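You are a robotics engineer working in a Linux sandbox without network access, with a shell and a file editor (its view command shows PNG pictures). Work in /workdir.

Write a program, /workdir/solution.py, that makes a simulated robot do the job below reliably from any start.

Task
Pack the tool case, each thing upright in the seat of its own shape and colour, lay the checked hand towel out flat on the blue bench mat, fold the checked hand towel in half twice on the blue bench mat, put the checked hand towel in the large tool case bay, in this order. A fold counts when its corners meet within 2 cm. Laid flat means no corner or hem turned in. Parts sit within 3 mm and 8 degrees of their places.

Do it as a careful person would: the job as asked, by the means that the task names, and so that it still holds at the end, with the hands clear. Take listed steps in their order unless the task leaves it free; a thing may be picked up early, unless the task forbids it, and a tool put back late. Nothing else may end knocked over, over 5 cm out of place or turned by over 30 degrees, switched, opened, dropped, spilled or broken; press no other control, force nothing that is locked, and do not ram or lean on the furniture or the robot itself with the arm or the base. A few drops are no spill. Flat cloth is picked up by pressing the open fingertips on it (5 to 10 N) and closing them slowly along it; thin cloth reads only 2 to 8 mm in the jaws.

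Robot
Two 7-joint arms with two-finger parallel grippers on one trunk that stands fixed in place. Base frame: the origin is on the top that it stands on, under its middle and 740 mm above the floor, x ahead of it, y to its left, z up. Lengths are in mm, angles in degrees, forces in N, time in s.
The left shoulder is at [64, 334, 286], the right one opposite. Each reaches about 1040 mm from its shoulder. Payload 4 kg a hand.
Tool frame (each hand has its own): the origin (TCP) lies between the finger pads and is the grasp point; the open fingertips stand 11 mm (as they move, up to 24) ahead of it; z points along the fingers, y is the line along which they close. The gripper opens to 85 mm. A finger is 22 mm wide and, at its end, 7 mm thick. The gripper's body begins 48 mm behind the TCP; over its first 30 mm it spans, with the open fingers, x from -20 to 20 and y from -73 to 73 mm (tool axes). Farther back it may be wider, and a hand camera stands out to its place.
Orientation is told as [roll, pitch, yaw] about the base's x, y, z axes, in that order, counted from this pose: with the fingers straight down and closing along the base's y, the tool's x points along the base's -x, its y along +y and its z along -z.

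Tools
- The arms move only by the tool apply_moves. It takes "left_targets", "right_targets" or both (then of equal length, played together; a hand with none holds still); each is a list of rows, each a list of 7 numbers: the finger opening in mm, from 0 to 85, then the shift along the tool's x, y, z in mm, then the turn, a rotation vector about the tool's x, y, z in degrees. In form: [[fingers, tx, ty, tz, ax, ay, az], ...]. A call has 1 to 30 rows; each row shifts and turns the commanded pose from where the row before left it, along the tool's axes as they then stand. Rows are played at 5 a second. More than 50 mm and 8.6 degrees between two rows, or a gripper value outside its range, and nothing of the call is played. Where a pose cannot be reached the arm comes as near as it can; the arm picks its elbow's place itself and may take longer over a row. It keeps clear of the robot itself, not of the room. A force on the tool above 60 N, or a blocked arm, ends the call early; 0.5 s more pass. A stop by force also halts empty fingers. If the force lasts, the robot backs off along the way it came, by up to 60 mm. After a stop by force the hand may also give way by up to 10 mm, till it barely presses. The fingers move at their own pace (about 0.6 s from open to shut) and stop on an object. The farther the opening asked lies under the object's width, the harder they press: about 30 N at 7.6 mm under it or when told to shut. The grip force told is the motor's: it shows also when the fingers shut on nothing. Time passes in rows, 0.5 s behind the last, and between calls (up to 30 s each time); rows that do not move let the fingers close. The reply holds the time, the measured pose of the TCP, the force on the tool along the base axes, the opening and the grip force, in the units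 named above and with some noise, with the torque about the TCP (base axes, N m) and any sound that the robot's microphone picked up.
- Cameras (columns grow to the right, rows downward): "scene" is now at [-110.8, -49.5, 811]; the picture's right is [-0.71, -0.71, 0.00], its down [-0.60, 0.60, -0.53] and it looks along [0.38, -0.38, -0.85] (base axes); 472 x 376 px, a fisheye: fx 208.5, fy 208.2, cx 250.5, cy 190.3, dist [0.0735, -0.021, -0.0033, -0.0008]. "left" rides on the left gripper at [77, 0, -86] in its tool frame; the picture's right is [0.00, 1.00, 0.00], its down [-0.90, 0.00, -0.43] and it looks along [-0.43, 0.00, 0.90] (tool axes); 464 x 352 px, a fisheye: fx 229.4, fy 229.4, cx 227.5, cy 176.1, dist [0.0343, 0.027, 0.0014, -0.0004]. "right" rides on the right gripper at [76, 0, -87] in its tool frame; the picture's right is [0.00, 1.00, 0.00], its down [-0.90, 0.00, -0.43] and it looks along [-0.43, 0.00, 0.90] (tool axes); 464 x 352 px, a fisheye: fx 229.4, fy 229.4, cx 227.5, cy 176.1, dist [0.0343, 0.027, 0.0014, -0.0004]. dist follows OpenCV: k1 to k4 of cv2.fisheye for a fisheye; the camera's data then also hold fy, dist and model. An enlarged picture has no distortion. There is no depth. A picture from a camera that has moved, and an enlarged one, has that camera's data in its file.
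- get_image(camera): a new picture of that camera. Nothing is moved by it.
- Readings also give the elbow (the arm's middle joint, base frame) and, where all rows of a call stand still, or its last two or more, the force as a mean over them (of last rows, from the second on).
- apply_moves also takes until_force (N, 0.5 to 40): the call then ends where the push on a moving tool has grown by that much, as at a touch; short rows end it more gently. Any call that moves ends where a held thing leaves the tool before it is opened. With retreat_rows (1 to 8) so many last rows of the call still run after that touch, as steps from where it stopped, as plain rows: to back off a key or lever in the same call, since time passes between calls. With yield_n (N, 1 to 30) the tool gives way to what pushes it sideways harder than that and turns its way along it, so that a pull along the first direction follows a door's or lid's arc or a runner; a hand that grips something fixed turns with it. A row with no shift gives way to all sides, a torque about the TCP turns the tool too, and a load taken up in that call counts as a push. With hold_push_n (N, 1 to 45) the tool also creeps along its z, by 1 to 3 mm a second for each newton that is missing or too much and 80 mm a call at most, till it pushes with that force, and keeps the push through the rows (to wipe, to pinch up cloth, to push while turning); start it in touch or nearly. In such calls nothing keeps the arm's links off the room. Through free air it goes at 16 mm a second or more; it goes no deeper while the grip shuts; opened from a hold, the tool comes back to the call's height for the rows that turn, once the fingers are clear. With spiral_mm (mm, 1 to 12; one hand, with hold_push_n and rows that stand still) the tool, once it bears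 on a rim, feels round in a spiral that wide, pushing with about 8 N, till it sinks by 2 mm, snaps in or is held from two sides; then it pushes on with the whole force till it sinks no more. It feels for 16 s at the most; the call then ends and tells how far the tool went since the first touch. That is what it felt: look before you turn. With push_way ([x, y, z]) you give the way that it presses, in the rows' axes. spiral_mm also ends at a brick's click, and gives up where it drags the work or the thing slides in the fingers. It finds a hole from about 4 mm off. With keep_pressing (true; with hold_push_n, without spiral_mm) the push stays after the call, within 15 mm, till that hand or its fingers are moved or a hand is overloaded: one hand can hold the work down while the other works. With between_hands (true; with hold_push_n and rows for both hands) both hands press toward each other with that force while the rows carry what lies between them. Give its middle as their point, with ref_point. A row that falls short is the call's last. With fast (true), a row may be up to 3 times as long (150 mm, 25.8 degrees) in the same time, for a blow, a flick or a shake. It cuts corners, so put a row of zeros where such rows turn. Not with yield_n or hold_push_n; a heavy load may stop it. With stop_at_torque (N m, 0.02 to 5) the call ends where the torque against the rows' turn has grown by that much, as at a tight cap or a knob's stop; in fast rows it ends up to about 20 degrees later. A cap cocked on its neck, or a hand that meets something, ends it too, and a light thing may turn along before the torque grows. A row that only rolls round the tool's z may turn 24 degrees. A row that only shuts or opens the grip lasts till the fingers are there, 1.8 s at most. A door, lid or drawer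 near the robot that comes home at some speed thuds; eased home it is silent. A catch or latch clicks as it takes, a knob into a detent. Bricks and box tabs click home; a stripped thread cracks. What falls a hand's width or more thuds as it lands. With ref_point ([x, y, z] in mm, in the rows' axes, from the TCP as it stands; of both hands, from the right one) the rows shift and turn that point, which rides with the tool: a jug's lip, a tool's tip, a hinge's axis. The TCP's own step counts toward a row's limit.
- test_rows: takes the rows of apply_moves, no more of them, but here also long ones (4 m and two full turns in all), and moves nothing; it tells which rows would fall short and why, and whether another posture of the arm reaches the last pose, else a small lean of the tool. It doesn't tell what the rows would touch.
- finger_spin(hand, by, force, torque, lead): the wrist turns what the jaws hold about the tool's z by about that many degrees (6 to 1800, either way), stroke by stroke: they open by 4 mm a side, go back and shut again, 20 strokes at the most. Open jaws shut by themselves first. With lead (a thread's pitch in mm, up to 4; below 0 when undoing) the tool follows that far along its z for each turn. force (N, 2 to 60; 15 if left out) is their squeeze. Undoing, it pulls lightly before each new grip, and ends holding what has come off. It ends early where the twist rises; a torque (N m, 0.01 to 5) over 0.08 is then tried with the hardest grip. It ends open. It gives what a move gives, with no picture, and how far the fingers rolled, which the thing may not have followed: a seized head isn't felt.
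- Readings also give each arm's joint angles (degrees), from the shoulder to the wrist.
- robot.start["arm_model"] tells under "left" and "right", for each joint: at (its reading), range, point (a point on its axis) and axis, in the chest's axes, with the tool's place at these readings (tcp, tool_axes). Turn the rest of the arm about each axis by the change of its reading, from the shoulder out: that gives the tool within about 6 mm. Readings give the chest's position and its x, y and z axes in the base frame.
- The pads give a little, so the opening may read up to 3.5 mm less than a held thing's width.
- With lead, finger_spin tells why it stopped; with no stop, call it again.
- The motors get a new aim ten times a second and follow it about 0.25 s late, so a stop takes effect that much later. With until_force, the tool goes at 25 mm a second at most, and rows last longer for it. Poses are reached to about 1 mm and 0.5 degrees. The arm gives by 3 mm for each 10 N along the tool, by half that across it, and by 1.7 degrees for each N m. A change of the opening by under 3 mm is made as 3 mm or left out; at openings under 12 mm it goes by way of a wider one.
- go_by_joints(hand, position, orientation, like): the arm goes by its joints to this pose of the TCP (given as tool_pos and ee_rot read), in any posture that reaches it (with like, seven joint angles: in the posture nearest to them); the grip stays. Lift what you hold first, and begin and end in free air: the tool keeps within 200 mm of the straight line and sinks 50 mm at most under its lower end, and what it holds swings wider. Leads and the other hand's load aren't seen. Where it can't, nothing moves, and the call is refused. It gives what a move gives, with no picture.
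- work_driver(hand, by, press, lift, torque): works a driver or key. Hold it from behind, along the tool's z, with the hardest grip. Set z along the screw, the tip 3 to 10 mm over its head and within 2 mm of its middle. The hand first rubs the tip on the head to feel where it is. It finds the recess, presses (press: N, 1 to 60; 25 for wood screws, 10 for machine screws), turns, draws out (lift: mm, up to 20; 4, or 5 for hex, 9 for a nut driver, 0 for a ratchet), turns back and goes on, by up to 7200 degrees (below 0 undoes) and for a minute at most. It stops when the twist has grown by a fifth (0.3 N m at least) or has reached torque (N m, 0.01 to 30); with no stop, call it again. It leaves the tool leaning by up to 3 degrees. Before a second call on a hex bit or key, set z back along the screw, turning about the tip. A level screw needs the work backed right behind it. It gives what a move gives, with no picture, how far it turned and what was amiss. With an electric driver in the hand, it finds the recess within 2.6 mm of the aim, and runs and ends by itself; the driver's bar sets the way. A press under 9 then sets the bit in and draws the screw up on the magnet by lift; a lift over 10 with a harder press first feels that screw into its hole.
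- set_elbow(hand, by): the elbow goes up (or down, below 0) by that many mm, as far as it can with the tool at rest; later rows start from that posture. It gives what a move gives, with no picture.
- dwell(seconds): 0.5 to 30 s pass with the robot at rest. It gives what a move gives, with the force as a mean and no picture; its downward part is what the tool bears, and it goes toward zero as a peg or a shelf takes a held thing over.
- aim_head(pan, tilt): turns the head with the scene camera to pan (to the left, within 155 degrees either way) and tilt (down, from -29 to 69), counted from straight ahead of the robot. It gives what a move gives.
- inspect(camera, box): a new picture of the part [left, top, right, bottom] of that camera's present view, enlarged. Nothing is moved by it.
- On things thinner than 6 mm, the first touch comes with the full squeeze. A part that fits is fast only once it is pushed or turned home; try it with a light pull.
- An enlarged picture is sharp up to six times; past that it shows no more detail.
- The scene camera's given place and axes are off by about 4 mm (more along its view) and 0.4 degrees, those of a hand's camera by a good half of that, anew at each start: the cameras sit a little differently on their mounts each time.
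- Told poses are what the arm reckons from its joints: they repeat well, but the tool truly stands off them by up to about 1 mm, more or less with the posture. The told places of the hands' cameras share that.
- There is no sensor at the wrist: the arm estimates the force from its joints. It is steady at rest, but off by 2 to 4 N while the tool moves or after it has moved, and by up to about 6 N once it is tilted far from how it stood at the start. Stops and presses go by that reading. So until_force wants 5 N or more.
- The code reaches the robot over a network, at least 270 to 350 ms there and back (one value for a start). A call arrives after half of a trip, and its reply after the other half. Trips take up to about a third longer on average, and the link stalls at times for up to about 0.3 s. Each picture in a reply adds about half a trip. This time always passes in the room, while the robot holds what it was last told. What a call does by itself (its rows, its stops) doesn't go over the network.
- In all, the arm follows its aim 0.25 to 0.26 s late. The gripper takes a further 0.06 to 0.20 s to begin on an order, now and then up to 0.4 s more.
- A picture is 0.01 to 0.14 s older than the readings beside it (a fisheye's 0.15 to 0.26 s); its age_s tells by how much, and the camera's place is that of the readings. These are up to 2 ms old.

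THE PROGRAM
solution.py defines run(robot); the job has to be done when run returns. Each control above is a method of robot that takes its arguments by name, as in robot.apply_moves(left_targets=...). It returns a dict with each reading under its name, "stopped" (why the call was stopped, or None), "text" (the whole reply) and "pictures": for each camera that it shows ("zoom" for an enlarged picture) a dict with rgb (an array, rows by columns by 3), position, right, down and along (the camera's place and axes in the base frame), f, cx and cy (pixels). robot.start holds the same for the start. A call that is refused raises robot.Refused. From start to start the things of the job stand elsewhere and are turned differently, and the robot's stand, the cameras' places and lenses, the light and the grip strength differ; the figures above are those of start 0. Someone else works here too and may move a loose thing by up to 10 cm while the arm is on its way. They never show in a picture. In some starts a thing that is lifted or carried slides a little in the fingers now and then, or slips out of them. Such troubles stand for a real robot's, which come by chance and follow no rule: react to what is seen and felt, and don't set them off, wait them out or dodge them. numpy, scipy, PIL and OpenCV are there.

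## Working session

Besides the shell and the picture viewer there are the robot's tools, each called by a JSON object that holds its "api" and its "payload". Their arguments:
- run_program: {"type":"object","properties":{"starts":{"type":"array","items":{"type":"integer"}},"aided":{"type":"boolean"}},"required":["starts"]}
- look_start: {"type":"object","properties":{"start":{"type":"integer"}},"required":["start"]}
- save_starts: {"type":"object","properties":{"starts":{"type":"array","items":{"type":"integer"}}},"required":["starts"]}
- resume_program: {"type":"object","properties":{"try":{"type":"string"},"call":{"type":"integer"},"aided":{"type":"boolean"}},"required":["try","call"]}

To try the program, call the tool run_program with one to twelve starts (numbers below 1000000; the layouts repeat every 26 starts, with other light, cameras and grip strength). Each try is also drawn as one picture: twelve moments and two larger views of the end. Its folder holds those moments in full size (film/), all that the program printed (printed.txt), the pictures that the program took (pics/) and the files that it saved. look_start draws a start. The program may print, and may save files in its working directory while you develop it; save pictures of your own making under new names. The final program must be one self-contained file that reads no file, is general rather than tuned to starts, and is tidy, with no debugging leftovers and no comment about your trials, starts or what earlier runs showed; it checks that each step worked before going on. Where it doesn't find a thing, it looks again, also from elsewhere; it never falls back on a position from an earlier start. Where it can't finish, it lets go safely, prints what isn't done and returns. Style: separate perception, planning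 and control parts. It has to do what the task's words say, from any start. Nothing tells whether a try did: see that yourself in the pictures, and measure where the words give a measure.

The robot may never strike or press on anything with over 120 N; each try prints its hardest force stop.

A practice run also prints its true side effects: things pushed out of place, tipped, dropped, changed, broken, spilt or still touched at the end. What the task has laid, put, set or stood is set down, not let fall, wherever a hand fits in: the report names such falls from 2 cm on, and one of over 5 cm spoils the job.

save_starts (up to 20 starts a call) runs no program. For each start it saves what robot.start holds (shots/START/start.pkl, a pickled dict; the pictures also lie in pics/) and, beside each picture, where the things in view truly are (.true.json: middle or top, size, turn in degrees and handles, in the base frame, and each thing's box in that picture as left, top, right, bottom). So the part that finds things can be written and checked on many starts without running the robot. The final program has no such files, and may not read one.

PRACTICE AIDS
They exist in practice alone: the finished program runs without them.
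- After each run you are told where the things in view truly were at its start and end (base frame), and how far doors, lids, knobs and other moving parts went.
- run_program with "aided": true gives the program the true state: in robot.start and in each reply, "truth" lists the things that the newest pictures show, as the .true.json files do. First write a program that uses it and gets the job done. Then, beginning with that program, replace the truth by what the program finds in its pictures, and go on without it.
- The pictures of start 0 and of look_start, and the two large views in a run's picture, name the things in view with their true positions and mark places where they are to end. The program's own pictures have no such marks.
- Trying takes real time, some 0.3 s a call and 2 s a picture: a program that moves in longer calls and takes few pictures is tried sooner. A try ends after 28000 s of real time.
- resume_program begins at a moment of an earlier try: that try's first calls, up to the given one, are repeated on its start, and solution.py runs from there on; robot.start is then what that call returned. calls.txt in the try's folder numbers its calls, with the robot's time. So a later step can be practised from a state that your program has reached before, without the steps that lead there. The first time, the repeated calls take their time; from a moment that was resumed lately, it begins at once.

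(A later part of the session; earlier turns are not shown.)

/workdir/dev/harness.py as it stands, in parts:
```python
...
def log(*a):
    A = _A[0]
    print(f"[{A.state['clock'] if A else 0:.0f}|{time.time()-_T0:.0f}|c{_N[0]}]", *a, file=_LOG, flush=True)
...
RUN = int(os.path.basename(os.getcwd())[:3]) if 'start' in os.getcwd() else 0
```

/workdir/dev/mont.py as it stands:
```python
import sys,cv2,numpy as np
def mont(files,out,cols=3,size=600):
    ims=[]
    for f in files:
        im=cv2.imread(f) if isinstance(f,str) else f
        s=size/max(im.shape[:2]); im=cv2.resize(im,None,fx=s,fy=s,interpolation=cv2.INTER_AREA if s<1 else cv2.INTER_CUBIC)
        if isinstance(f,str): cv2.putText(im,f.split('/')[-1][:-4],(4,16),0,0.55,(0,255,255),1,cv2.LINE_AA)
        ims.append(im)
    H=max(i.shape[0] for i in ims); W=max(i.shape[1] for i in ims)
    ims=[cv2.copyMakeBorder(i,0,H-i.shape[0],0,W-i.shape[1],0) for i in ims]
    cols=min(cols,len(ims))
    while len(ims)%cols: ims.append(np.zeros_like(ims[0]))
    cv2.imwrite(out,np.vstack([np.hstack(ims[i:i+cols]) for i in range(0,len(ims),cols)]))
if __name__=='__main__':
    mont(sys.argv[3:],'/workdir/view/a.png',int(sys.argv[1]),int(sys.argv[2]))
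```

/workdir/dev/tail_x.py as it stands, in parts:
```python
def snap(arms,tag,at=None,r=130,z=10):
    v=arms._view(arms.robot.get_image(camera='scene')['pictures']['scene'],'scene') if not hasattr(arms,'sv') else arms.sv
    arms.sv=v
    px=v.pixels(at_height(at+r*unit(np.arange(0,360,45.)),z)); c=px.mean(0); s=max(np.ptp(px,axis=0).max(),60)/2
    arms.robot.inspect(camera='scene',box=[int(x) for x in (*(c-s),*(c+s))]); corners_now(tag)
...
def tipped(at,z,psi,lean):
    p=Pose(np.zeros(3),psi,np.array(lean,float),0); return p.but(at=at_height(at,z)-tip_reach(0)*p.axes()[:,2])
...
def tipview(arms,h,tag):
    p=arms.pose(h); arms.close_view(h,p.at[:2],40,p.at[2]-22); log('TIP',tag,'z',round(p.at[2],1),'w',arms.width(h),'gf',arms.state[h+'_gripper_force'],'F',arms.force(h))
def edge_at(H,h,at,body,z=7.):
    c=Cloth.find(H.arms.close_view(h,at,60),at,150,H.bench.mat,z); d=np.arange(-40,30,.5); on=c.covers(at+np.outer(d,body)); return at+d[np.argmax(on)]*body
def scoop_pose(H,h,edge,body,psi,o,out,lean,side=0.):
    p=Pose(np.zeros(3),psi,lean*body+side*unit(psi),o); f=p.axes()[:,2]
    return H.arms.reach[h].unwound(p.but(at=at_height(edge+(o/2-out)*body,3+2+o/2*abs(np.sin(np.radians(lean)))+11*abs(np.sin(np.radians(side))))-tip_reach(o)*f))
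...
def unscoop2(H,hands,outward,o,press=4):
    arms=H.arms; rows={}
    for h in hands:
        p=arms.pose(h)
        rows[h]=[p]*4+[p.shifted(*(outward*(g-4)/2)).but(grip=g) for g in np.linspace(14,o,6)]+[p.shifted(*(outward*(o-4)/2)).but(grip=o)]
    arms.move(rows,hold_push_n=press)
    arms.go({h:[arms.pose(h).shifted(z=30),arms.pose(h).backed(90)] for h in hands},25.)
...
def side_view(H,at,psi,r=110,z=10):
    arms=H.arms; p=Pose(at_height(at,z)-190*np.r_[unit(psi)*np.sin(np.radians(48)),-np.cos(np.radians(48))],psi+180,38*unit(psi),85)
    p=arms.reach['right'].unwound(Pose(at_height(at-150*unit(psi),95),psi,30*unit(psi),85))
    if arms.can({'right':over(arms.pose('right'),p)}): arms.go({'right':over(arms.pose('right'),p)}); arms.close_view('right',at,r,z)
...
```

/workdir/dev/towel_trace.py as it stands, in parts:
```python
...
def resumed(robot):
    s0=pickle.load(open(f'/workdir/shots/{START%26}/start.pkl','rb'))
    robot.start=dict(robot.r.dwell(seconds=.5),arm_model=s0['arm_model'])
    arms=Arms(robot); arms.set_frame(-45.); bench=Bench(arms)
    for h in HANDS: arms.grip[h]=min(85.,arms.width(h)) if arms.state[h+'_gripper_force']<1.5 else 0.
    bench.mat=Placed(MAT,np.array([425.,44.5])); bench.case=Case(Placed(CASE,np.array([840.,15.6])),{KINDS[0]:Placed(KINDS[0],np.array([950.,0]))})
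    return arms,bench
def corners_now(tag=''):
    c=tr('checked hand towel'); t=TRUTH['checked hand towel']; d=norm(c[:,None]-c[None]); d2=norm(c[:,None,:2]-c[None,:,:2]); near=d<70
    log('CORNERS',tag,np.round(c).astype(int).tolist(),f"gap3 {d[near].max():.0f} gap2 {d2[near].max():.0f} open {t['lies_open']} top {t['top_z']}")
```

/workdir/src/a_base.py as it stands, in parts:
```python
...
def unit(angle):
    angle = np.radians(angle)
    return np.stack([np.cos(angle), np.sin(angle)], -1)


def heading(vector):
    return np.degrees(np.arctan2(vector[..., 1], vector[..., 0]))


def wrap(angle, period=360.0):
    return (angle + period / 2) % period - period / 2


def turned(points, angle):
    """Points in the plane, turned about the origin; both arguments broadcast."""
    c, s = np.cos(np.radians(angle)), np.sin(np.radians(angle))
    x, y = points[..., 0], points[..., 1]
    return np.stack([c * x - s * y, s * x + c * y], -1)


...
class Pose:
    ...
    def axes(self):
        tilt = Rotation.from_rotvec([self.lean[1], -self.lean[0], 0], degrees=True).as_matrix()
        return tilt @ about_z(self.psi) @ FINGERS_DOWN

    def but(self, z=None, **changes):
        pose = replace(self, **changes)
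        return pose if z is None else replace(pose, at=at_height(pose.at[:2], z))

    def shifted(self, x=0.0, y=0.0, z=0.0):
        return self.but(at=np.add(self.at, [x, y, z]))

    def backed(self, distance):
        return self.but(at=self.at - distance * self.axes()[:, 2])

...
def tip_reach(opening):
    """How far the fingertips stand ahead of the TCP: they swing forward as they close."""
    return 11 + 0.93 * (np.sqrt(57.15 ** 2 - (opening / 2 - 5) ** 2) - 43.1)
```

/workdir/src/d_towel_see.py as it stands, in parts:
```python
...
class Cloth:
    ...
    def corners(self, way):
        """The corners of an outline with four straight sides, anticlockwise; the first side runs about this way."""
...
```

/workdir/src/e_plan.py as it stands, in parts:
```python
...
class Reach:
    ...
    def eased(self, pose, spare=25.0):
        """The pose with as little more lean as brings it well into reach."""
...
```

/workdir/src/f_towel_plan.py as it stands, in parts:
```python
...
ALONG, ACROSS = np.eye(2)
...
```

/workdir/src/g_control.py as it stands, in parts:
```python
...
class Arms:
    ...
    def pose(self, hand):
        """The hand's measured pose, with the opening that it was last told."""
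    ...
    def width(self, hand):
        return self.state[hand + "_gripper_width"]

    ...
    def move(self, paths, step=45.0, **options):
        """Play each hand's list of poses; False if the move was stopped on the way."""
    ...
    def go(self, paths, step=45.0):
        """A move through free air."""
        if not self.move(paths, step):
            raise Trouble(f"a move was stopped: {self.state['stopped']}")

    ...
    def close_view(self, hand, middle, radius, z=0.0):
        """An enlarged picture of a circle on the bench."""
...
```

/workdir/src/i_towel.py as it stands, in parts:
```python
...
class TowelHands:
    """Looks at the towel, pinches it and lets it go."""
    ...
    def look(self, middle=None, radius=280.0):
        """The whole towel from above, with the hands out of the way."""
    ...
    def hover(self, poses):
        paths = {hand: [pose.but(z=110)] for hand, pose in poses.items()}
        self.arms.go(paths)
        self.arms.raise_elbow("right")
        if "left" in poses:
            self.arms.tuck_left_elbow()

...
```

```bash
cd /workdir; cat src/b_see.py src/c_things.py
```

```text
# =============================================================================
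# Perception: pictures and plan views
# =============================================================================

class View:
    """A picture with its camera's place and axes (right, down, along) in the bench frame.

    in_the_way holds clouds of points, each round a solid that hides what lies behind it.
    """

    def __init__(self, picture, position, axes, in_the_way=()):
        self.picture, self.position, self.axes, self.in_the_way = picture, position, axes, in_the_way
        self.wide = picture.get("model") == "fisheye"

    @cached_property
    def clear(self):
        clear = np.zeros(self.rgb.shape[:2], np.uint8)
        clear[3:-3, 3:-3] = 1
        for solid in self.in_the_way:
            hull = cv2.convexHull(np.clip(self.pixels(solid), -9000, 9000).astype(np.int32))
            cv2.fillConvexPoly(clear, hull, 0)
            cv2.polylines(clear, [hull], True, 0, int(self.picture["f"] / 18))
        return clear > 0

    @cached_property
    def rgb(self):
        return np.ascontiguousarray(self.picture["rgb"], np.float32)

    @cached_property
    def bench(self):
        """The colour of the bare bench in this picture's light, or a usual one if none shows."""
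        small = self.rgb[::4, ::4]
        warmth, light = chroma(small)[..., 0], brightness(small)
        bare = (light > np.percentile(light, 95) - 0.4) & (warmth > 0.03) & (warmth < 0.45)
        if bare.mean() < (0.04 if self.wide else 0.17):
            return np.float32([[[1.0, 0.92, 0.76]]]) * np.percentile(small.max(-1), 97)
        return np.median(small[bare], 0)[None, None]

    def corrected(self, error):
        turn = Rotation.from_rotvec(error[3:], degrees=True).as_matrix()
        return View(self.picture, self.position + self.axes @ error[:3], self.axes @ turn, self.in_the_way)

    def pixels(self, points):
        x, y, z = np.moveaxis((points - self.position) @ self.axes, -1, 0)
        lens = self.picture
        if self.wide:
            radius = np.hypot(x, y) + 1e-9
            angle = np.arctan2(radius, z)
            bent = angle * (1 + sum(k * angle ** (2 * i + 2) for i, k in enumerate(lens["dist"])))
            scale = np.where(angle < 1.2, bent, 3 * angle) / radius
        else:
            scale = 1 / np.maximum(z, 1e-3)
        return np.stack([lens["cx"] + lens["f"] * x * scale,
                         lens["cy"] + lens.get("fy", lens["f"]) * y * scale], -1)

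    def shows(self, points):
        last = np.array(self.clear.shape[::-1]) - 1
        columns, rows = np.moveaxis(np.clip(self.pixels(points), 0, last).astype(int), -1, 0)
        return self.clear[rows, columns]


class Plan:
    """A view redrawn as seen from straight above, true to scale at height z."""

    def __init__(self, view, middle, size, z, step):
        self.view, self.z, self.step = view, z, step
        self.corner = np.asarray(middle, float) - np.asarray(size) / 2
        columns, rows = np.ceil(np.broadcast_to(size, 2) / step).astype(int)
        self.grid = self.corner + step * np.stack(np.meshgrid(np.arange(columns), np.arange(rows)), -1)
        points = at_height(self.grid, z)
        pixels = view.pixels(points).astype(np.float32)
        self.rgb = cv2.remap(view.rgb, pixels, None, cv2.INTER_LINEAR, borderMode=cv2.BORDER_REPLICATE)
        self.seen = view.shows(points)

    def blur(self, image, sigma):
        return cv2.GaussianBlur(np.asarray(image, np.float32), (0, 0), sigma / self.step)

    def disc(self, diameter):
        size = int(diameter / self.step) // 2 * 2 + 1
        return cv2.getStructuringElement(cv2.MORPH_ELLIPSE, (size, size))

    def closed(self, mask, gap):
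        return cv2.morphologyEx(mask.astype(np.uint8), cv2.MORPH_CLOSE, self.disc(gap)) > 0

    def bridged(self, image, gap):
        """A grey image with its dips filled in, where they are narrower than the gap."""
        return cv2.morphologyEx(image.astype(np.float32), cv2.MORPH_CLOSE, self.disc(gap))

    def opened(self, mask, width):
        return cv2.morphologyEx(mask.astype(np.uint8), cv2.MORPH_OPEN, self.disc(width)) > 0

    def sample(self, image, points):
        cells = ((points - self.corner) / self.step).astype(np.float32)
        flat = cells.reshape(-1, cells.shape[-2], 2)
        values = cv2.remap(np.asarray(image, np.float32), flat, None, cv2.INTER_LINEAR)
        return values.reshape(cells.shape[:-1] + np.shape(image)[2:])

    def where(self, points, z):
        """Where points that lie at another height show in this plan."""
        eye = self.view.position
        scale = (eye[2] - self.z) / (eye[2] - np.asarray(z, float))
        return eye[:2] + (points - eye[:2]) * scale[..., None]

    def blobs(self, mask, least_area):
        """Outer contours of a mask's patches, the largest first."""
        found, _ = cv2.findContours(mask.astype(np.uint8), cv2.RETR_EXTERNAL, cv2.CHAIN_APPROX_NONE)
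        contours = [self.corner + self.step * c[:, 0].astype(float) for c in found]
        return sorted((c for c in contours if area(c) >= least_area), key=area, reverse=True)

    def filled(self, contour):
        mask = np.zeros(self.seen.shape, np.uint8)
        cv2.fillPoly(mask, [np.round((contour - self.corner) / self.step).astype(np.int32)], 1)
        return mask > 0


def area(contour):
    return cv2.contourArea(contour.astype(np.float32))


def rectangle(contour):
    """Middle, length, width and direction of the smallest rectangle round a contour."""
    middle, (a, b), angle = cv2.minAreaRect(contour.astype(np.float32))
    return np.array(middle), max(a, b), min(a, b), wrap(angle if a >= b else angle + 90, 180)


def ramp(value, low, high):
    return np.clip((value - low) / (high - low), 0, 1)


def hue_likeness(rgb, hue, spread, least_saturation):
    h, s, v = cv2.split(cv2.cvtColor(rgb, cv2.COLOR_RGB2HSV))
    return (ramp(np.abs(wrap(h - hue)), spread + 4, spread - 4)
            * ramp(s, least_saturation - 0.07, least_saturation + 0.07) * ramp(v, 25, 50))


def brightness(rgb):
    return np.log(rgb.max(-1) + 12)


def saturation(rgb):
    return np.ptp(rgb, axis=-1) / (rgb.max(-1) + 1)


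def chroma(rgb):
    """Two colour channels that shading leaves alone: warmth and greenness."""
    r, g, b = cv2.split(np.log(rgb + 12))
    return np.dstack([r - b, g - (r + b) / 2])


class Edges:
    """How strong an edge is, at any place of a plan and across any direction.

    With a single channel, only edges count at which it falls outward.
    """

    def __init__(self, plan, channels, sigma):
        smooth = plan.blur(channels, sigma) * (2.5 * sigma / plan.step / 2)
        gx, gy = (cv2.Sobel(smooth, cv2.CV_32F, dx, 1 - dx, ksize=1) for dx in (1, 0))
        self.plan, self.signed = plan, smooth.ndim == 2
        layers = (gx, gy) if self.signed else ((gx * gx).sum(2), (gx * gy).sum(2), (gy * gy).sum(2))
        self.layers = np.dstack(layers) * cv2.erode(plan.seen.astype(np.uint8), plan.disc(3 * sigma))[..., None]

    def across(self, points, normals):
        values = self.plan.sample(self.layers, points)
        nx, ny = normals[..., 0], normals[..., 1]
        if self.signed:
            strength = np.maximum(-values[..., 0] * nx - values[..., 1] * ny, 0)
        else:
            excess = (values[..., 0] - values[..., 2]) * (nx * nx - ny * ny) + 4 * values[..., 1] * nx * ny
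            strength = np.sqrt(np.maximum(excess, 0))
        return strength / (1 + strength)

    def ways(self):
        """Each cell's edge as a vector at twice its angle, of a length under 1."""
        xx, xy, yy = cv2.split(self.layers)
        total = xx + yy + 1e-6
        scale = 1 / (np.sqrt(total) + total)
        return (xx - yy) * scale, 2 * xy * scale


def best_pose(score, start, shift, turn, rounds=4):
    """Grid search, coarse to fine, for the (x, y, yaw) with the highest score."""
    best = np.array(start, float)
    steps = np.array([shift, shift, turn], float)
    for _ in range(rounds):
        axes = [np.linspace(-s, s, 5) if s else np.zeros(1) for s in steps]
        poses = best + np.stack(np.meshgrid(*axes), -1).reshape(-1, 3)
        scores = score(poses)
        best, steps = poses[np.argmax(scores)], steps / 2.5
    return best, float(scores.max())


# =============================================================================
# Perception: mat, case, seats and parts
# =============================================================================

def gold(plan):
    return hue_likeness(plan.rgb, 51, 13, saturation(plan.view.bench).item() + 0.2)


def likeness(plan, kind):
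    """0 to 1 for each cell of a plan: how much it has the colour of this kind of thing."""
    rgb, bench = plan.blur(plan.rgb, max(0.7, plan.step * 0.6)), plan.view.bench
    light = brightness(rgb) - brightness(bench)
    if kind is CASE:
        return ramp(light, -0.45, -0.7) * ramp(np.abs(chroma(rgb)[..., 0] + 0.08), 0.4, 0.28)
    if kind.hue is None:
        cooler = chroma(bench)[..., 0] - chroma(rgb)[..., 0]
        pale = ramp(cooler, 0.015, 0.06) * ramp(saturation(rgb), 0.32, 0.24) * ramp(light, -0.85, -0.55)
        return np.maximum(pale, gold(plan)) if kind.posts else pale
    if 10 < kind.hue < 60:  # bench and floor are warm, too
        like = hue_likeness(rgb, kind.hue, kind.spread, saturation(bench).item() + 0.24 - 0.11 * ramp(rgb.max(-1), 225, 250))
        return like * ramp(light, -0.5, -0.3) if kind.hue < 35 else like
    glare = ramp(light, -0.6, -0.3)
    return hue_likeness(rgb, kind.hue, kind.spread, 0.32 - 0.17 * glare * (kind.hue < 300))


def edge_channels(plan, kind):
    colour, light = (0.08, 0.15) if kind.hue is None else (np.float32([0.3, 0.2]), 1.5)
    return np.dstack([chroma(plan.rgb) / colour, brightness(plan.rgb) / light])


def matches(plan, inside, kind, count, edges=None):
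    """The places where a footprint is best filled with `inside`, ringed by the rest and lined by edges."""
    ring_width = max(6.0, 0.08 * kind.width)
    reach = int((np.hypot(kind.length, kind.width) / 2 + ring_width) / plan.step) + 1
    cells = plan.step * np.stack(np.meshgrid(*[np.arange(-reach, reach + 1)] * 2), -1)
    inside = np.where(plan.seen, inside, 0.3).astype(np.float32)
    ways = edges.ways() if edges else ()

    def swept(image, kernel):
        return cv2.filter2D(image, -1, kernel.astype(np.float32), borderType=cv2.BORDER_CONSTANT)

    best, best_yaw = np.full(inside.shape, -np.inf), np.zeros(inside.shape)
    for yaw in [0.0] if kind.round else np.arange(0.0, 180.0, 10.0 if kind in KINDS else 5.0):
        beyond = Placed(kind, np.zeros(2), yaw).beyond(cells)
        core, ring = beyond < 0, (beyond > 1) & (beyond < 1 + ring_width)
        score = swept(inside, core / core.sum() - ring / ring.sum())
        if edges:
            line = np.abs(beyond) < plan.step / 2
            double = unit(2 * heading(np.dstack(np.gradient(beyond)[::-1]))) * (line / line.sum())[..., None]
            score = score / 2 + swept(ways[0], double[..., 0]) + swept(ways[1], double[..., 1])
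        best_yaw[score > best] = yaw
        best = np.maximum(best, score)
    found = []
    for _ in range(count):
        cell = np.unravel_index(np.argmax(best), best.shape)
        if best[cell] < 0.25:
            break
        found.append(Placed(kind, plan.grid[cell], best_yaw[cell], score=float(best[cell])))
        best[norm(plan.grid - plan.grid[cell]) < kind.width] = -np.inf
    return found


def fit_outline(coarse, fine, guess, edge_points, shift, turn):
    """Move a guess until the edges that it should show lie on a plan's edges."""
    points, normals = outline(guess.kind)
    pose = np.r_[guess.at, guess.yaw]
    turn = 0 if guess.kind.round else turn
    for edges, reach in ((coarse, 1.0), (fine, 0.2)):

        def score(poses):
            ways = turned(normals, poses[:, 2:])
            ring = poses[:, None, :2] + turned(points, poses[:, 2:])
            return np.mean([edges.across(shown, ways).mean(-1) for shown in edge_points(ring, ways)], 0)

        pose, value = best_pose(score, pose, shift * reach, turn * reach)
    return replace(guess, at=pose[:2], yaw=pose[2], score=value)


def fit_thing(view, guess, shift=6.0, turn=10.0, hidden_below=0.0):
    """The exact place of an upright thing, from the outline of its top and its foot."""
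    kind = guess.kind
    top, low = guess.foot + kind.body, max(guess.foot + kind.coloured_from, hidden_below)
    step = max(0.5, kind.length / 300)
    plan = Plan(view, guess.at, np.hypot(kind.length, kind.width) + 2 * shift + 50, top, step)

    def edge_points(ring, ways):
        facing = np.sum((view.position[:2] - ring) * ways, -1) > 0
        if kind.hue is None:
            return ring, plan.where(ring, np.where(facing, max(guess.foot, hidden_below), top))
        return (plan.where(ring, np.where(facing, low, top)),)

    channels, sigma = edge_channels(plan, kind), 1.4 * step
    coarse, fine = Edges(plan, channels, max(sigma, shift / 4)), Edges(plan, channels, sigma)
    return fit_outline(coarse, fine, guess, edge_points, shift, turn)


def colour_score(view, part):
    """How well a part's top has its colour and its surroundings don't: 0 to 1."""
    kind = part.kind
    plan = Plan(view, part.at, kind.length + 50, part.foot + kind.body, 1.5)
    like, beyond = likeness(plan, kind), part.beyond(plan.grid)
    if kind.hue is not None:
        like = plan.bridged(like, 0.75 * kind.width)
    elif kind.posts != (0.03 < gold(plan)[beyond < 0].mean() < 0.35):
        return 0.0
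    around = like[(beyond > 3) & (beyond < 12)].mean()
    return max(0.0, like[beyond < -1].mean() - (0.3 if kind.hue is None else 0.8) * around)


def find_part(view, kind, middle, size, foot_at, ruled_out=lambda part: False):
    """The best sight of this part in a stretch of the bench, or None."""
    plan = Plan(view, middle, size, foot_at(middle) + kind.body, 2.0)
    inside, edges = likeness(plan, kind), None
    if kind.hue is None:
        edges = Edges(plan, edge_channels(plan, kind), 2.0)
    else:
        inside = plan.bridged(inside, 0.75 * kind.width)
    best = None
    for rough in matches(plan, inside, kind, 4, edges):
        rough.foot = foot_at(rough.at)
        if not view.shows(at_height(rough.outward(outline(kind, 16)[0]), plan.z)).all():
            continue
        if colour_score(view, rough) < 0.2:
            continue
        part = fit_thing(view, rough, shift=8.0, turn=12.0)
        part.score = np.sqrt(part.score * colour_score(view, part))
        sure = part.score > (0.6 if kind.hue is None else 0.48)
        if sure and not ruled_out(part) and (best is None or part.score > best.score):
            best = part
    return best


def find_large(view, kind, middle, size):
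    """The mat or the case, roughly, from a wide picture."""
    plan = Plan(view, middle, size, kind.height * 0.7, 6.0)
    inside = likeness(plan, kind)
    if kind is CASE:
        bodies = plan.blobs(plan.closed((inside > 0.3) & plan.seen, 18), kind.length * kind.width / 3)
        inside = sum((plan.filled(body) for body in bodies), np.zeros_like(inside))
    found = matches(plan, inside, kind, 1)
    return found[0] if found and found[0].score > 0.45 else None


def fit_seat(view, guess, shift=4.0, turn=4.0):
    """The exact place of an empty seat, from its coloured patch; the rim hides a little of it."""
    plan = Plan(view, guess.at, guess.kind.length * 1.2 + 2 * shift + 20, CASE_FLOOR, 0.5)

    def edge_points(ring, ways):
        patch, rim = ring + 0.4 * ways, plan.where(ring + RIM_PLAY * ways, RIM_TOP)
        hidden = np.sum((rim - patch) * ways, -1, keepdims=True) < 0
        return (np.where(hidden, rim, patch),)

    shade, beyond = np.log(plan.rgb + 12), guess.beyond(plan.grid)
    floor = np.median(shade[(beyond > 3) & (beyond < 10)], 0)
    contrast = np.median(shade[beyond < -4], 0) - floor
    way = contrast - (0 if guess.kind.hue is None else 0.8 * contrast.mean())
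    patch = (shade - floor) @ way / max(contrast @ way, 0.1)
    coarse, fine = Edges(plan, 3 * ramp(patch, 0.3, 0.9), max(1.0, shift / 3)), Edges(plan, 2 * patch, 0.7)
    return replace(fit_outline(coarse, fine, guess, edge_points, shift, turn), foot=CASE_FLOOR)


def shows_seat(view, seat):
    return view.shows(at_height(seat.outward(outline(seat.kind, 24)[0]), CASE_FLOOR)).all()


def find_seats(view, body):
    """The empty seats that this view shows inside the case's body, by their colours and sizes."""
    plan = Plan(view, body.at, CASE.length + 90, CASE_FLOOR, 2.0)
    light, free = brightness(plan.rgb), body.beyond(plan.grid) < 5
    if not np.any(free & plan.seen):
        return {}
    lifted = light - np.median(light[free & plan.seen])
    pale = ramp(lifted, 0.35, 0.6) * ramp(saturation(plan.rgb), 0.35, 0.25)
    seats = {}
    for kind in sorted(KINDS, key=lambda kind: (kind.hue is None, -kind.length)):
        colour = pale if kind.hue is None else hue_likeness(plan.rgb, kind.hue, max(16, kind.spread), 0.3)
        for rough in matches(plan, free * colour, kind, 1):
            if rough.score > 0.6 and shows_seat(view, rough):
                seats[kind] = fit_seat(view, rough, 4.0, 8.0)
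                free &= seats[kind].beyond(plan.grid) > 2
    return seats


def mount_error(sights):
    """How the camera sits off its told place, and the seats' middles, from several views of them.

    sights is a list of (view, seats). The error is a shift and a turn in the camera's axes.
    """
    kinds = [kind for kind in KINDS if any(kind in seats for _, seats in sights)]

    def middles(error):
        found = {kind: [] for kind in kinds}
        for view, seats in sights:
            moved = view.corrected(error)
            for kind, seat in seats.items():
                ray = moved.axes @ view.axes.T @ (at_height(seat.at, CASE_FLOOR) - view.position)
                found[kind].append((moved.position + ray * (CASE_FLOOR - moved.position[2]) / ray[2])[:2])
        return {kind: np.array(points) for kind, points in found.items()}

    def misfit(error):
        scatter = [(points - points.mean(0)).ravel() / 0.4 for points in middles(error).values()]
        return np.concatenate(scatter + [error[:3] / 2.5, error[3:] / 0.25])

    error = least_squares(misfit, np.zeros(6), loss="soft_l1", f_scale=1.5).x
    return error, {kind: np.median(points, 0) for kind, points in middles(error).items()}


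class Case:
    """The tool case and its seats; its own first axis runs from the large bay to the seats."""

    def __init__(self, body, seats):
        toward_seats = body.inward(np.mean([seat.at for seat in seats.values()], 0))[0]
        self.body = replace(body, yaw=wrap(body.yaw + (180 if toward_seats < 0 else 0)))
        self.layout = {kind: (self.body.inward(seat.at), 90 * round((seat.yaw - body.yaw) / 90))
                       for kind, seat in seats.items()}

    def seat(self, kind):
        at, yaw = self.layout[kind]
        return Placed(kind, self.body.outward(at), self.body.yaw + yaw, CASE_FLOOR)

    def follow(self, seen):
        """Take the case to be where these seats, or the parts in them, are seen."""
        known, found = (np.array([place.at for place in places]) for places in
                        ([self.seat(place.kind) for place in seen], seen))
        a, b = known - known.mean(0), found - found.mean(0)
        turn = heading(np.array([np.sum(a * b) + 2000, np.sum(a[:, 0] * b[:, 1] - a[:, 1] * b[:, 0])]))
        at = found.mean(0) + turned(self.body.at - known.mean(0), turn)
        self.body = replace(self.body, at=at, yaw=self.body.yaw + turn)

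    def bay_middle(self):
        return self.body.outward([CASE_WALL + (BAY_LENGTH - CASE.length) / 2, 0])

    def walls(self):
        side = Kind("wall", CASE.length, CASE_WALL, CASE.height, CASE.height, 0)
        end = replace(side, length=CASE_WALL, width=CASE.width)
        x, y = (CASE.length - CASE_WALL) / 2, (CASE.width - CASE_WALL) / 2
        places = ((side, 0, y), (side, 0, -y), (end, x, 0), (end, -x, 0), (end, BAY_LENGTH + CASE_WALL - x, 0))
        return [Placed(kind, self.body.outward([x, y]), self.body.yaw) for kind, x, y in places]
```

```bash
cd /workdir; ls runs | tail -8; sed -n '/^def dev/,$p' runs/054_start2/solution.py; sed -n '/^def dev/,$p' runs/056_start2/solution.py; sed -n '/^def dev/,$p' runs/034_start2/solution.py; cat dev/build.sh dev/last.sh dev/sum.sh; grep -E "CORNERS|PINCHED|TIP" runs/056_start2/log.txt | cut -c1-200
```

```text
053_start2
054_start2
055_start2
056_start2
057_start2
058_start2
059_start2
060_start2
def dev(robot):
    arms,bench=resumed(robot); H=TowelHands(bench); k=RUN%2; h='right'; o=58
    c=H.look(np.array([425.,120]),210); q=c.corners(ALONG); log(q); t=unit(heading(q[1]-q[0])); w=turned(t,90); ps=heading(w)+180
    if k:
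        at=(q[1]+q[2])/2; body=-t
        H.hover({h:scoop_pose(H,h,at,body,ps,o,5,4)}); at=edge_at(H,h,at,body)
        scoop2(H,{h:scoop_pose(H,h,at,body,ps,o,5,4)},body,10); tipview(arms,h,'shut')
        efold2(H,[h],{h:np.array([540.,100])},body,393,o,'fold2')
    else:
        body=t; at={'right':q[0]+14*w,'left':q[3]-22*w}; side={'right':0,'left':28}
        S=lambda h: scoop_pose(H,h,at[h],body,ps,o,5,4,side[h])
        arms.go({h:over(arms.pose(h),S(h).backed(80))}); arms.raise_elbow(h); arms.go({'left':[S('left').backed(130)]}); arms.tuck_left_elbow(); arms.go({'left':[S('left').backed(80)]})
        for g in at: at[g]=edge_at(H,g,at[g],body)
        scoop2(H,{g:S(g) for g in at},body,10); tipview(arms,h,'shut'); tipview(arms,'left','shut')
        efold2(H,list(at),{g:a+[70,-10] for g,a in at.items()},body,393,o,'fold2')
def dev(robot):
    arms,bench=resumed(robot); H=TowelHands(bench); k=RUN%3; h='right'; o=[76,76,62][k]
    c=H.look(np.array([425.,130]),140); q=c.corners(ALONG); log(q); t=unit(heading(q[1]-q[0])); w=turned(t,90)
    if k==0: at,body,ps,b1,far,L=(q[2]+q[3])/2-25*t,-w,heading(t)+180,-ALONG,np.array([695.,15]),135
    else: at,body,ps,b1,far,L=(q[0]+q[3])/2+8*w,t,heading(w)+180,-ACROSS,np.array([765.,-88]),196
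    H.hover({h:scoop_pose(H,h,at,body,ps,o,5,6)}); at=edge_at(H,h,at,body)
    scoop2(H,{h:scoop_pose(H,h,at,body,ps,o,5,6)},body,10); tipview(arms,h,'shut')
    stow(H,h,body,b1,far,L,o,'bay')
def dev(robot):
    arms,bench=resumed(robot); H=TowelHands(bench)
    try: arms.robot.go_by_joints(hand='left',position=arms.state['left_tool_pos'],orientation=arms.state['left_ee_rot'],like=[40,0,20,108,0,78,8])
    except Exception as e: log('Trouble',e)
    c=H.look(np.array([425.,60]),210); corners_now('flat'); q=c.corners(ALONG); log(q)
    a,b=q[3],q[2]; al=unit(heading(b-a)); bo=turned(al,-90); k=RUN%2; i=(20,11)[k]; d=norm(b-a)/2-i
    c=efold(H,{'left':Pinch(a+i*al+13*bo,heading(al)+180),'right':Pinch(b-i*al+13*bo,heading(al)+180)},{'left':np.array([425-d,180]),'right':np.array([425+d,180])},-ACROSS,271,'fold1',back=26,extra=8*(1-k),press=4*k)
    q=c.corners(ALONG); log(q); a,b=q[1],q[2]; al=unit(heading(b-a)); bo=turned(al,90)
    c=efold(H,{'right':Pinch((a+b)/2+13*bo,heading(al))},{'right':np.array([590,70])},-ALONG,393,'fold2',5,k,180,back=26,extra=8*(1-k),press=4*k)
#!/bin/bash
# build.sh [tail file]: dev build; build.sh final: clean build
cd /workdir
if [ "$1" = final ]; then cat src/*.py > solution.py; else cat src/*.py dev/harness.py dev/towel_trace.py $1 > solution.py; fi
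python3 -m py_compile solution.py
#!/bin/bash
cd /workdir; d=$(ls -d runs/* | tail -1); grep -E "${3:-CORNERS|Error|Trouble|look spread}" $d/log.txt | cut -c1-170; python3 dev/mont.py ${2:-4} ${S:-420} $(ls $d/pics/*zoom.png | tail -$1)
#!/bin/bash
# sum.sh run-prefix pattern
for d in /workdir/runs/$1_*; do echo "== $(basename $d)"; grep -E "$2" $d/log.txt | sed -E 's/ +/ /g; s/\[ /[/g; s/^\[([0-9]+)\|[0-9]+\|c([0-9]+)\]/\1|c\2/' | cut -c1-${W:-150}; done
[291|34|c14] PINCHED [6.8] [13.4]
[293|43|c16] TIP shut z 30.9 w 6.8 gf 13.8 F [-2.7 -1.6 10.9]
[297|60|c19] CORNERS bay up [[390, 201, 175], [390, 192, 159], [416, 206, 195], [418, 207, 197]] gap3 50 gap2 32 open 0.07 top 230.0
[302|82|c21] CORNERS bay over [[827, -56, 133], [817, -55, 118], [828, -81, 153], [828, -83, 155]] gap3 47 gap2 30 open 0.07 top 189.0
[308|107|c24] CORNERS bay down [[833, 59, 8], [820, 49, 6], [828, 47, 17], [829, 48, 18]] gap3 16 gap2 16 open 0.21 top 50.0
[318|124|c30] CORNERS bay [[833, 57, 8], [820, 49, 6], [827, 49, 11], [829, 47, 13]] gap3 16 gap2 16 open 0.23 top 40.0
```

```bash
cd /workdir; cat > dev/x1.py <<'EOF'
def scoop3(H,poses,body,f,g):
    arms=H.arms
    arms.go({h:[p.shifted(z=20)] for h,p in poses.items()})
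    for h,p in poses.items(): arms.move({h:[p.shifted(z=-4)]},5.,until_force=8)
    arms.move({h:[arms.pose(h)]*4 for h in poses},hold_push_n=f,keep_pressing=True)
    P={h:arms.pose(h) for h in poses}; o=list(P.values())[0].grip
    def at(p,g): return p.shifted(*(body*(o-g)/2),tip_reach(g)-tip_reach(o)).but(grip=g)
    arms.move({h:[at(p,x) for x in np.arange(o-4,17,-4.)]+[at(p,14).but(grip=g)]*3 for h,p in P.items()},hold_push_n=f)
    log('PINCHED',[arms.width(h) for h in poses],[arms.state[h+'_gripper_force'] for h in poses])
def stow3(H,h,body0,mode,L,o,floor=5):
    arms=H.arms; held=arms.pose(h); hang=L-(o-5); turn=wrap(-90-heading(body0))
    body1,far=(ACROSS,np.array([765.,118])) if mode=='C' else (-ACROSS,np.array([765.,-88]))
    def P(s,z,lean=0): return arms.reach[h].eased(tipped(far-s*body1,floor+z,held.psi+turn,lean*body1).but(grip=held.grip),12)
    up=held.shifted(*(body0*hang*.6),hang+55).but(lean=np.zeros(2))
    arms.go({h:[held.shifted(z=12),held.shifted(*(body0*hang*.35),hang*.75),up]},20.); log('PINCHED up',arms.width(h),arms.state[h+'_gripper_force'])
    arms.go({h:[P(8,hang+55),P(8,hang+12)]},25.); snap(arms,' over',far,130,70)
    lean={'C':0,'S':0,'Z':-38}[mode]
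    arms.go({h:[P(.55*hang+12,.55*hang,lean/2),P(hang+6+22*(mode=='Z'),20 if mode=='C' else 14,lean)]},12.); arms.close_view(h,far-hang*body1,110); corners_now(' down')
    p=arms.pose(h)
    if mode=='S': unscoop2(H,[h],-body1,o)
    elif mode=='C':
        arms.go({h:[p.but(grip=g) for g in (20,40,60,80,80,80)]}); arms.close_view(h,far-hang*body1,110); arms.go({h:[p.but(grip=80,z=120)]},20.)
    else:
        y=p.axes()[:,1]*np.sign(p.axes()[2,1])
        arms.go({h:[p.shifted(*(y*g/2)).but(grip=g) for g in (20,30,40,50,50)]}); arms.close_view(h,far-hang*body1,110)
        p=arms.pose(h); arms.go({h:[p.shifted(*(body1*35),8),p.shifted(*(body1*35),90)]},12.)
    side_view(H,far-L*.6*body1,0,130); corners_now('bay')
def dev(robot):
    arms,bench=resumed(robot); H=TowelHands(bench); h='right'
    mode,g,o={61:('C',0,76),62:('S',13,76),63:('Z',0,76)}[RUN]
    c=H.look(np.array([425.,130]),140); q=c.corners(ALONG); t=unit(heading(q[1]-q[0])); w=turned(t,90)
    at,body,ps=(q[0]+q[3])/2+8*w,t,heading(w)+180
    H.hover({h:scoop_pose(H,h,at,body,ps,o,5,6)}); at=edge_at(H,h,at,body)
    scoop3(H,{h:scoop_pose(H,h,at,body,ps,o,5,6)},body,10,g); tipview(arms,h,'shut')
    stow3(H,h,body,mode,196,o)
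EOF
cat dev/xfold.py dev/x1.py > dev/tail_x.py; dev/build.sh dev/tail_x.py
```

```text
(no output)
```

{"api": "resume_program", "payload": {"try": "054_start2", "call": 167, "aided": true}}

```text
start 2: the program ran to its end; ended at 323 s after 31 calls; force stops 0; side effects: none; picture: runs/061_start2/film.png
truly, at the start (base frame, mm): solder reel middle [227.0, -470.0, 15.0], turned -146.0 degrees; signal finder middle [272.0, -550.0, 17.0], turned 72.0 degrees; flux tin middle [182.0, -400.0, 11.0], turned -103.0 degrees; aerial splitter middle [335.0, -629.0, 14.0], turned -76.0 degrees; fuse carton middle [445.0, -650.0, 12.0], turned -127.0 degrees; tape roll middle [431.0, -732.0, 10.0], turned -99.0 degrees; meter battery middle [526.0, -777.0, 9.0], turned -133.0 degrees; power adaptor middle [566.0, -833.0, 23.0], turned -47.0 degrees; checked hand towel middle [669.0, -272.0, 19.0], its own corners [[649.0, -323.0, 1.0], [561.0, -227.0, 2.0], [594.0, -211.0, 1.0], [771.0, -286.0, 1.0]], 21% lying open; blue bench mat top [332.0, -269.0, 3.0], turned -45.0 degrees; large tool case bay top [552.0, -530.0, 5.0], turned -45.0 degrees
truly, at the end (base frame, mm): solder reel middle [227.0, -470.0, 15.0], turned -146.0 degrees; signal finder middle [272.0, -550.0, 17.0], turned 72.0 degrees; flux tin middle [182.0, -400.0, 11.0], turned -103.0 degrees; aerial splitter middle [335.0, -629.0, 14.0], turned -76.0 degrees; fuse carton middle [445.0, -650.0, 12.0], turned -127.0 degrees; tape roll middle [431.0, -732.0, 10.0], turned -99.0 degrees; power adaptor middle [566.0, -833.0, 23.0], turned -47.0 degrees; checked hand towel middle [541.0, -536.0, 17.0], its own corners [[570.0, -606.0, 12.0], [573.0, -600.0, 10.0], [539.0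, -631.0, 18.0], [536.0, -630.0, 18.0]], 19% lying open; blue bench mat top [332.0, -269.0, 3.0], turned -45.0 degrees; tool case middle [605.0, -583.0, 18.0], turned -45.0 degrees
```

{"api": "resume_program", "payload": {"try": "054_start2", "call": 167, "aided": true}}

```text
start 2: the program ran to its end; ended at 322 s after 29 calls; force stops 0; side effects: none; picture: runs/062_start2/film.png
truly, at the start (base frame, mm): solder reel middle [227.0, -470.0, 15.0], turned -146.0 degrees; signal finder middle [272.0, -550.0, 17.0], turned 72.0 degrees; flux tin middle [182.0, -400.0, 11.0], turned -103.0 degrees; aerial splitter middle [335.0, -629.0, 14.0], turned -76.0 degrees; fuse carton middle [445.0, -650.0, 12.0], turned -127.0 degrees; tape roll middle [431.0, -732.0, 10.0], turned -99.0 degrees; meter battery middle [526.0, -777.0, 9.0], turned -133.0 degrees; power adaptor middle [566.0, -833.0, 23.0], turned -47.0 degrees; checked hand towel middle [669.0, -272.0, 19.0], its own corners [[649.0, -323.0, 1.0], [561.0, -227.0, 2.0], [594.0, -211.0, 1.0], [771.0, -286.0, 1.0]], 21% lying open; blue bench mat top [332.0, -269.0, 3.0], turned -45.0 degrees; large tool case bay top [552.0, -530.0, 5.0], turned -45.0 degrees
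truly, at the end (base frame, mm): solder reel middle [227.0, -470.0, 15.0], turned -146.0 degrees; signal finder middle [272.0, -550.0, 17.0], turned 72.0 degrees; flux tin middle [182.0, -400.0, 11.0], turned -103.0 degrees; aerial splitter middle [335.0, -629.0, 14.0], turned -76.0 degrees; fuse carton middle [445.0, -650.0, 12.0], turned -127.0 degrees; tape roll middle [431.0, -732.0, 10.0], turned -99.0 degrees; power adaptor middle [566.0, -833.0, 23.0], turned -47.0 degrees; checked hand towel middle [551.0, -527.0, 14.0], its own corners [[634.0, -553.0, 6.0], [628.0, -551.0, 6.0], [618.0, -556.0, 15.0], [625.0, -543.0, 30.0]], 21% lying open; blue bench mat top [332.0, -269.0, 3.0], turned -45.0 degrees; large tool case bay top [552.0, -530.0, 5.0], turned -45.0 degrees; tool case middle [605.0, -583.0, 18.0], turned -45.0 degrees
```

{"api": "resume_program", "payload": {"try": "054_start2", "call": 167, "aided": true}}

```text
start 2: the program ran to its end; ended at 324 s after 31 calls; force stops 0; side effects: none; picture: runs/063_start2/film.png
truly, at the start (base frame, mm): solder reel middle [227.0, -470.0, 15.0], turned -146.0 degrees; signal finder middle [272.0, -550.0, 17.0], turned 72.0 degrees; flux tin middle [182.0, -400.0, 11.0], turned -103.0 degrees; aerial splitter middle [335.0, -629.0, 14.0], turned -76.0 degrees; fuse carton middle [445.0, -650.0, 12.0], turned -127.0 degrees; tape roll middle [431.0, -732.0, 10.0], turned -99.0 degrees; meter battery middle [526.0, -777.0, 9.0], turned -133.0 degrees; power adaptor middle [566.0, -833.0, 23.0], turned -47.0 degrees; checked hand towel middle [669.0, -272.0, 19.0], its own corners [[649.0, -323.0, 1.0], [561.0, -227.0, 2.0], [594.0, -211.0, 1.0], [771.0, -286.0, 1.0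]], 21% lying open; blue bench mat top [332.0, -269.0, 3.0], turned -45.0 degrees; large tool case bay top [552.0, -530.0, 5.0], turned -45.0 degrees
truly, at the end (base frame, mm): solder reel middle [227.0, -470.0, 15.0], turned -146.0 degrees; signal finder middle [272.0, -550.0, 17.0], turned 72.0 degrees; flux tin middle [182.0, -400.0, 11.0], turned -103.0 degrees; aerial splitter middle [335.0, -629.0, 14.0], turned -76.0 degrees; fuse carton middle [445.0, -650.0, 12.0], turned -127.0 degrees; tape roll middle [431.0, -732.0, 10.0], turned -99.0 degrees; power adaptor middle [566.0, -833.0, 23.0], turned -47.0 degrees; checked hand towel middle [570.0, -503.0, 13.0], its own corners [[652.0, -526.0, 6.0], [649.0, -521.0, 6.0], [647.0, -524.0, 29.0], [606.0, -559.0, 23.0]], 23% lying open; blue bench mat top [332.0, -269.0, 3.0], turned -45.0 degrees; large tool case bay top [552.0, -530.0, 5.0], turned -45.0 degrees; tool case middle [605.0, -583.0, 18.0], turned -45.0 degrees
```

```bash
cd /workdir; for r in 061 062 063; do grep -E "CORNERS|PINCHED|Error|Trouble|cannot" runs/${r}_start2/log.txt | cut -c1-150; done; python3 dev/mont.py 4 380 $(for r in 061 062 063; do ls runs/${r}_start2/pics/*zoom.png | tail -4; done)
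```

```text
[292|37|c13] PINCHED [8.8] [22.7]
[297|53|c16] PINCHED up 8.8 22.8
[301|70|c19] CORNERS  over [[834, 109, 150], [829, 112, 136], [823, 88, 171], [820, 89, 173]] gap3 45 gap2 26 open 0.07 top 176.0
[307|88|c22] CORNERS  down [[834, -13, 34], [830, -8, 21], [824, -30, 56], [822, -30, 57]] gap3 43 gap2 23 open 0.13 top 60.0
[322|109|c30] CORNERS bay [[832, -25, 12], [829, -19, 10], [827, -65, 18], [824, -66, 18]] gap3 48 gap2 48 open 0.19 top 42.0
[292|32|c13] PINCHED [12.8] [5.1]
[297|49|c16] PINCHED up 12.5 4.5
[302|67|c19] CORNERS  over [[834, -70, 131], [826, -68, 120], [828, -91, 143], [823, -103, 166]] gap3 58 gap2 35 open 0.07 top 174.0
[308|85|c22] CORNERS  down [[834, 57, 12], [829, 55, 6], [829, 36, 26], [823, 21, 49]] gap3 55 gap2 37 open 0.19 top 54.0
[321|103|c28] CORNERS bay [[839, 57, 6], [834, 54, 6], [830, 44, 15], [826, 58, 30]] gap3 28 gap2 16 open 0.21 top 46.0
[292|33|c13] PINCHED [13.5] [21.9]
[297|52|c16] PINCHED up 9.5 20.2
[302|77|c19] CORNERS  over [[833, -81, 146], [827, -76, 132], [827, -94, 164], [825, -95, 165]] gap3 38 gap2 19 open 0.07 top 174.0
[308|108|c22] CORNERS  down [[835, 57, 26], [830, 72, 17], [827, 40, 42], [820, 27, 31]] gap3 48 gap2 46 open 0.17 top 55.0
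[323|136|c30] CORNERS bay [[833, 89, 6], [827, 91, 6], [828, 87, 29], [824, 33, 23]] gap3 60 gap2 57 open 0.23 top 40.0
```

View /workdir/view/a.png

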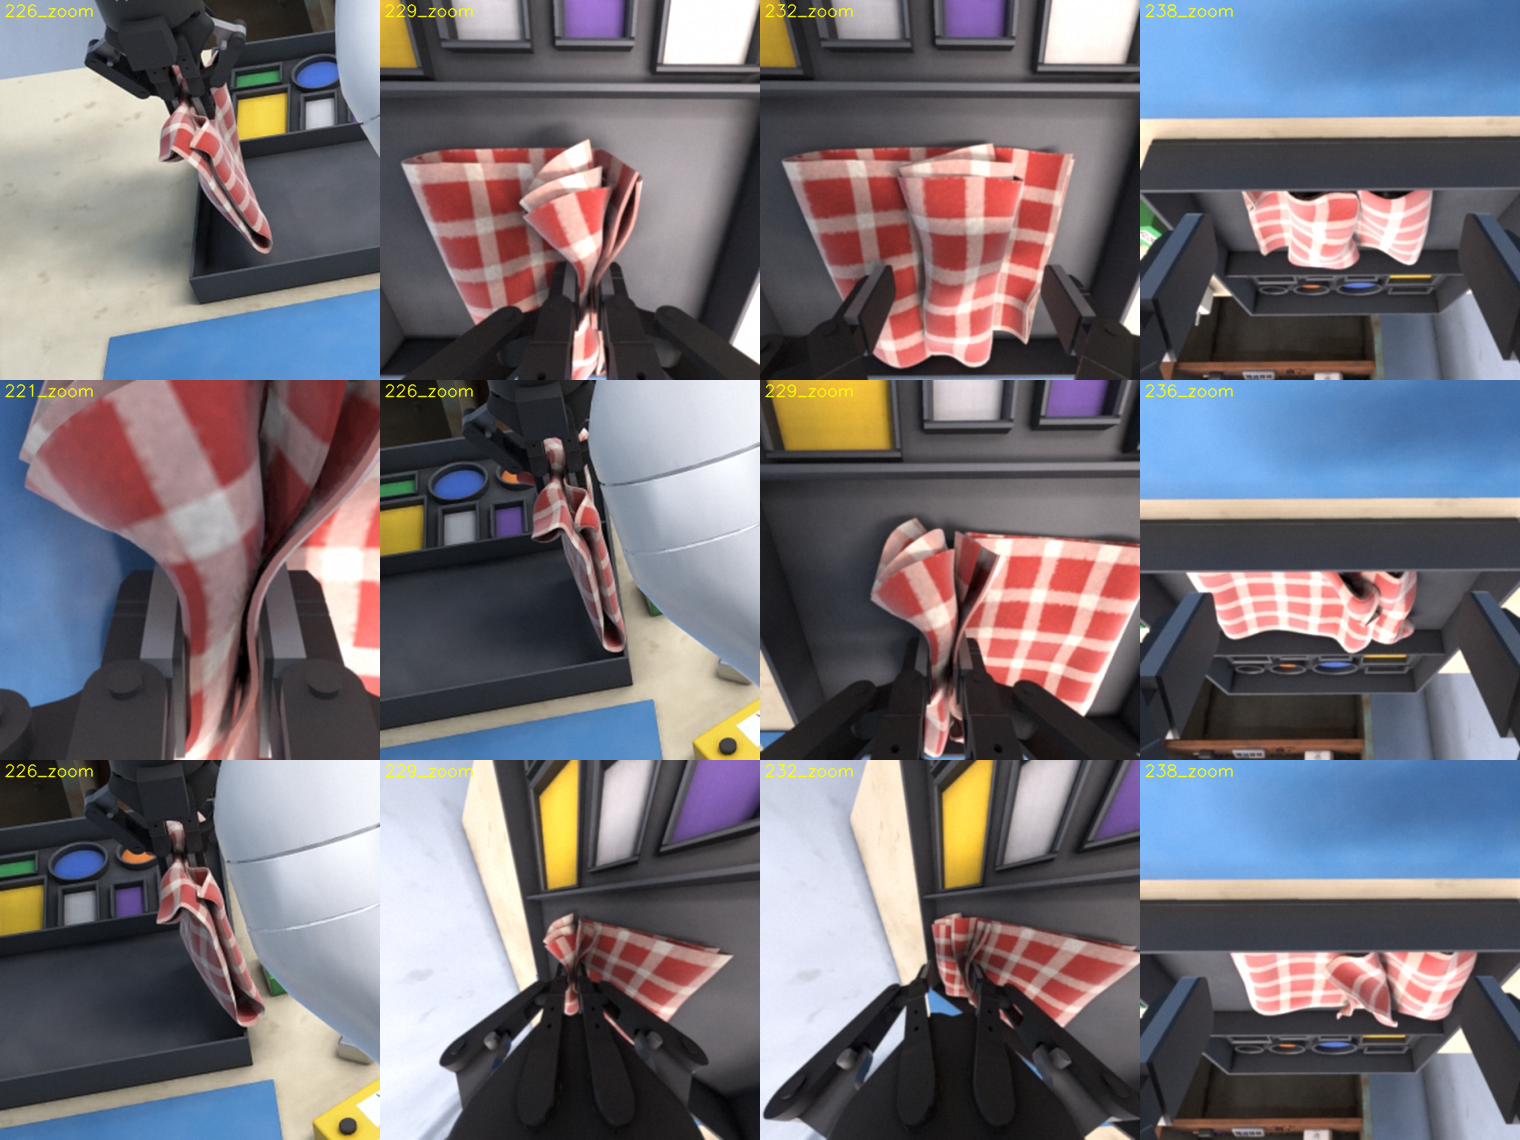

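```bash
cd /workdir; python3 - <<'EOF'
s=open('dev/x1.py').read()
s=s[:s.index('def stow3')]+'''def stow3(H,h,body0,lean,L,o,inward,floor=5):
    arms=H.arms; held=arms.pose(h); hang=L-(o-5); turn=wrap(-90-heading(body0))
    body1,far=(-ACROSS,np.array([765.,-92]))
    def P(s,z,lean=0): return arms.reach[h].eased(tipped(far-s*body1,floor+z,held.psi+turn,lean*body1).but(grip=held.grip),12)
    up=held.shifted(*(body0*hang*.6),hang+55).but(lean=np.zeros(2))
    arms.go({h:[held.shifted(z=12),held.shifted(*(body0*hang*.35),hang*.75),up]},20.); log('PINCHED up',arms.width(h),arms.state[h+'_gripper_force']); corners_now('up')
    arms.go({h:[P(8,hang+55),P(8,hang+12)]},25.)
    arms.go({h:[P(.55*hang+12,.55*hang+5,lean/2),P(hang+2,42,lean),P(hang+6,28,lean)]},12.); arms.close_view(h,far-hang*body1,80); corners_now(' near')
    arms.go({h:[P(hang+6-inward*.7,14,lean*.6),P(hang+6-inward,9,-3)]},6.); arms.close_view(h,far-hang*body1,80); corners_now(' down')
    p=arms.pose(h)
    arms.move({h:[p]*4+[p.shifted(*(-body1*(g-8)/2)).but(grip=g) for g in np.linspace(16,o,9)]+[p.shifted(*(-body1*(o-8)/2)).but(grip=o)]},hold_push_n=7)
    arms.close_view(h,far-(hang+20)*body1,80); corners_now(' open')
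    arms.go({h:[arms.pose(h).shifted(z=30),arms.pose(h).backed(110)]},25.); arms.close_view(h,far-L*.6*body1,130); corners_now('bay')
def dev(robot):
    arms,bench=resumed(robot); H=TowelHands(bench); h='right'
    lean,inward,o={64:(0,16,56),65:(-25,18,76),66:(-25,18,64)}[RUN]
    c=H.look(np.array([425.,130]),140); q=c.corners(ALONG); t=unit(heading(q[1]-q[0])); w=turned(t,90)
    at,body,ps=(q[0]+q[3])/2+8*w,t,heading(w)+180
    H.hover({h:scoop_pose(H,h,at,body,ps,o,5,6)}); at=edge_at(H,h,at,body)
    scoop3(H,{h:scoop_pose(H,h,at,body,ps,o,5,6)},body,10,0)
    stow3(H,h,body,lean,196,o,inward)
'''
open('dev/x1.py','w').write(s)
EOF
cat dev/xfold.py dev/x1.py > dev/tail_x.py; dev/build.sh dev/tail_x.py
```

```text
(no output)
```

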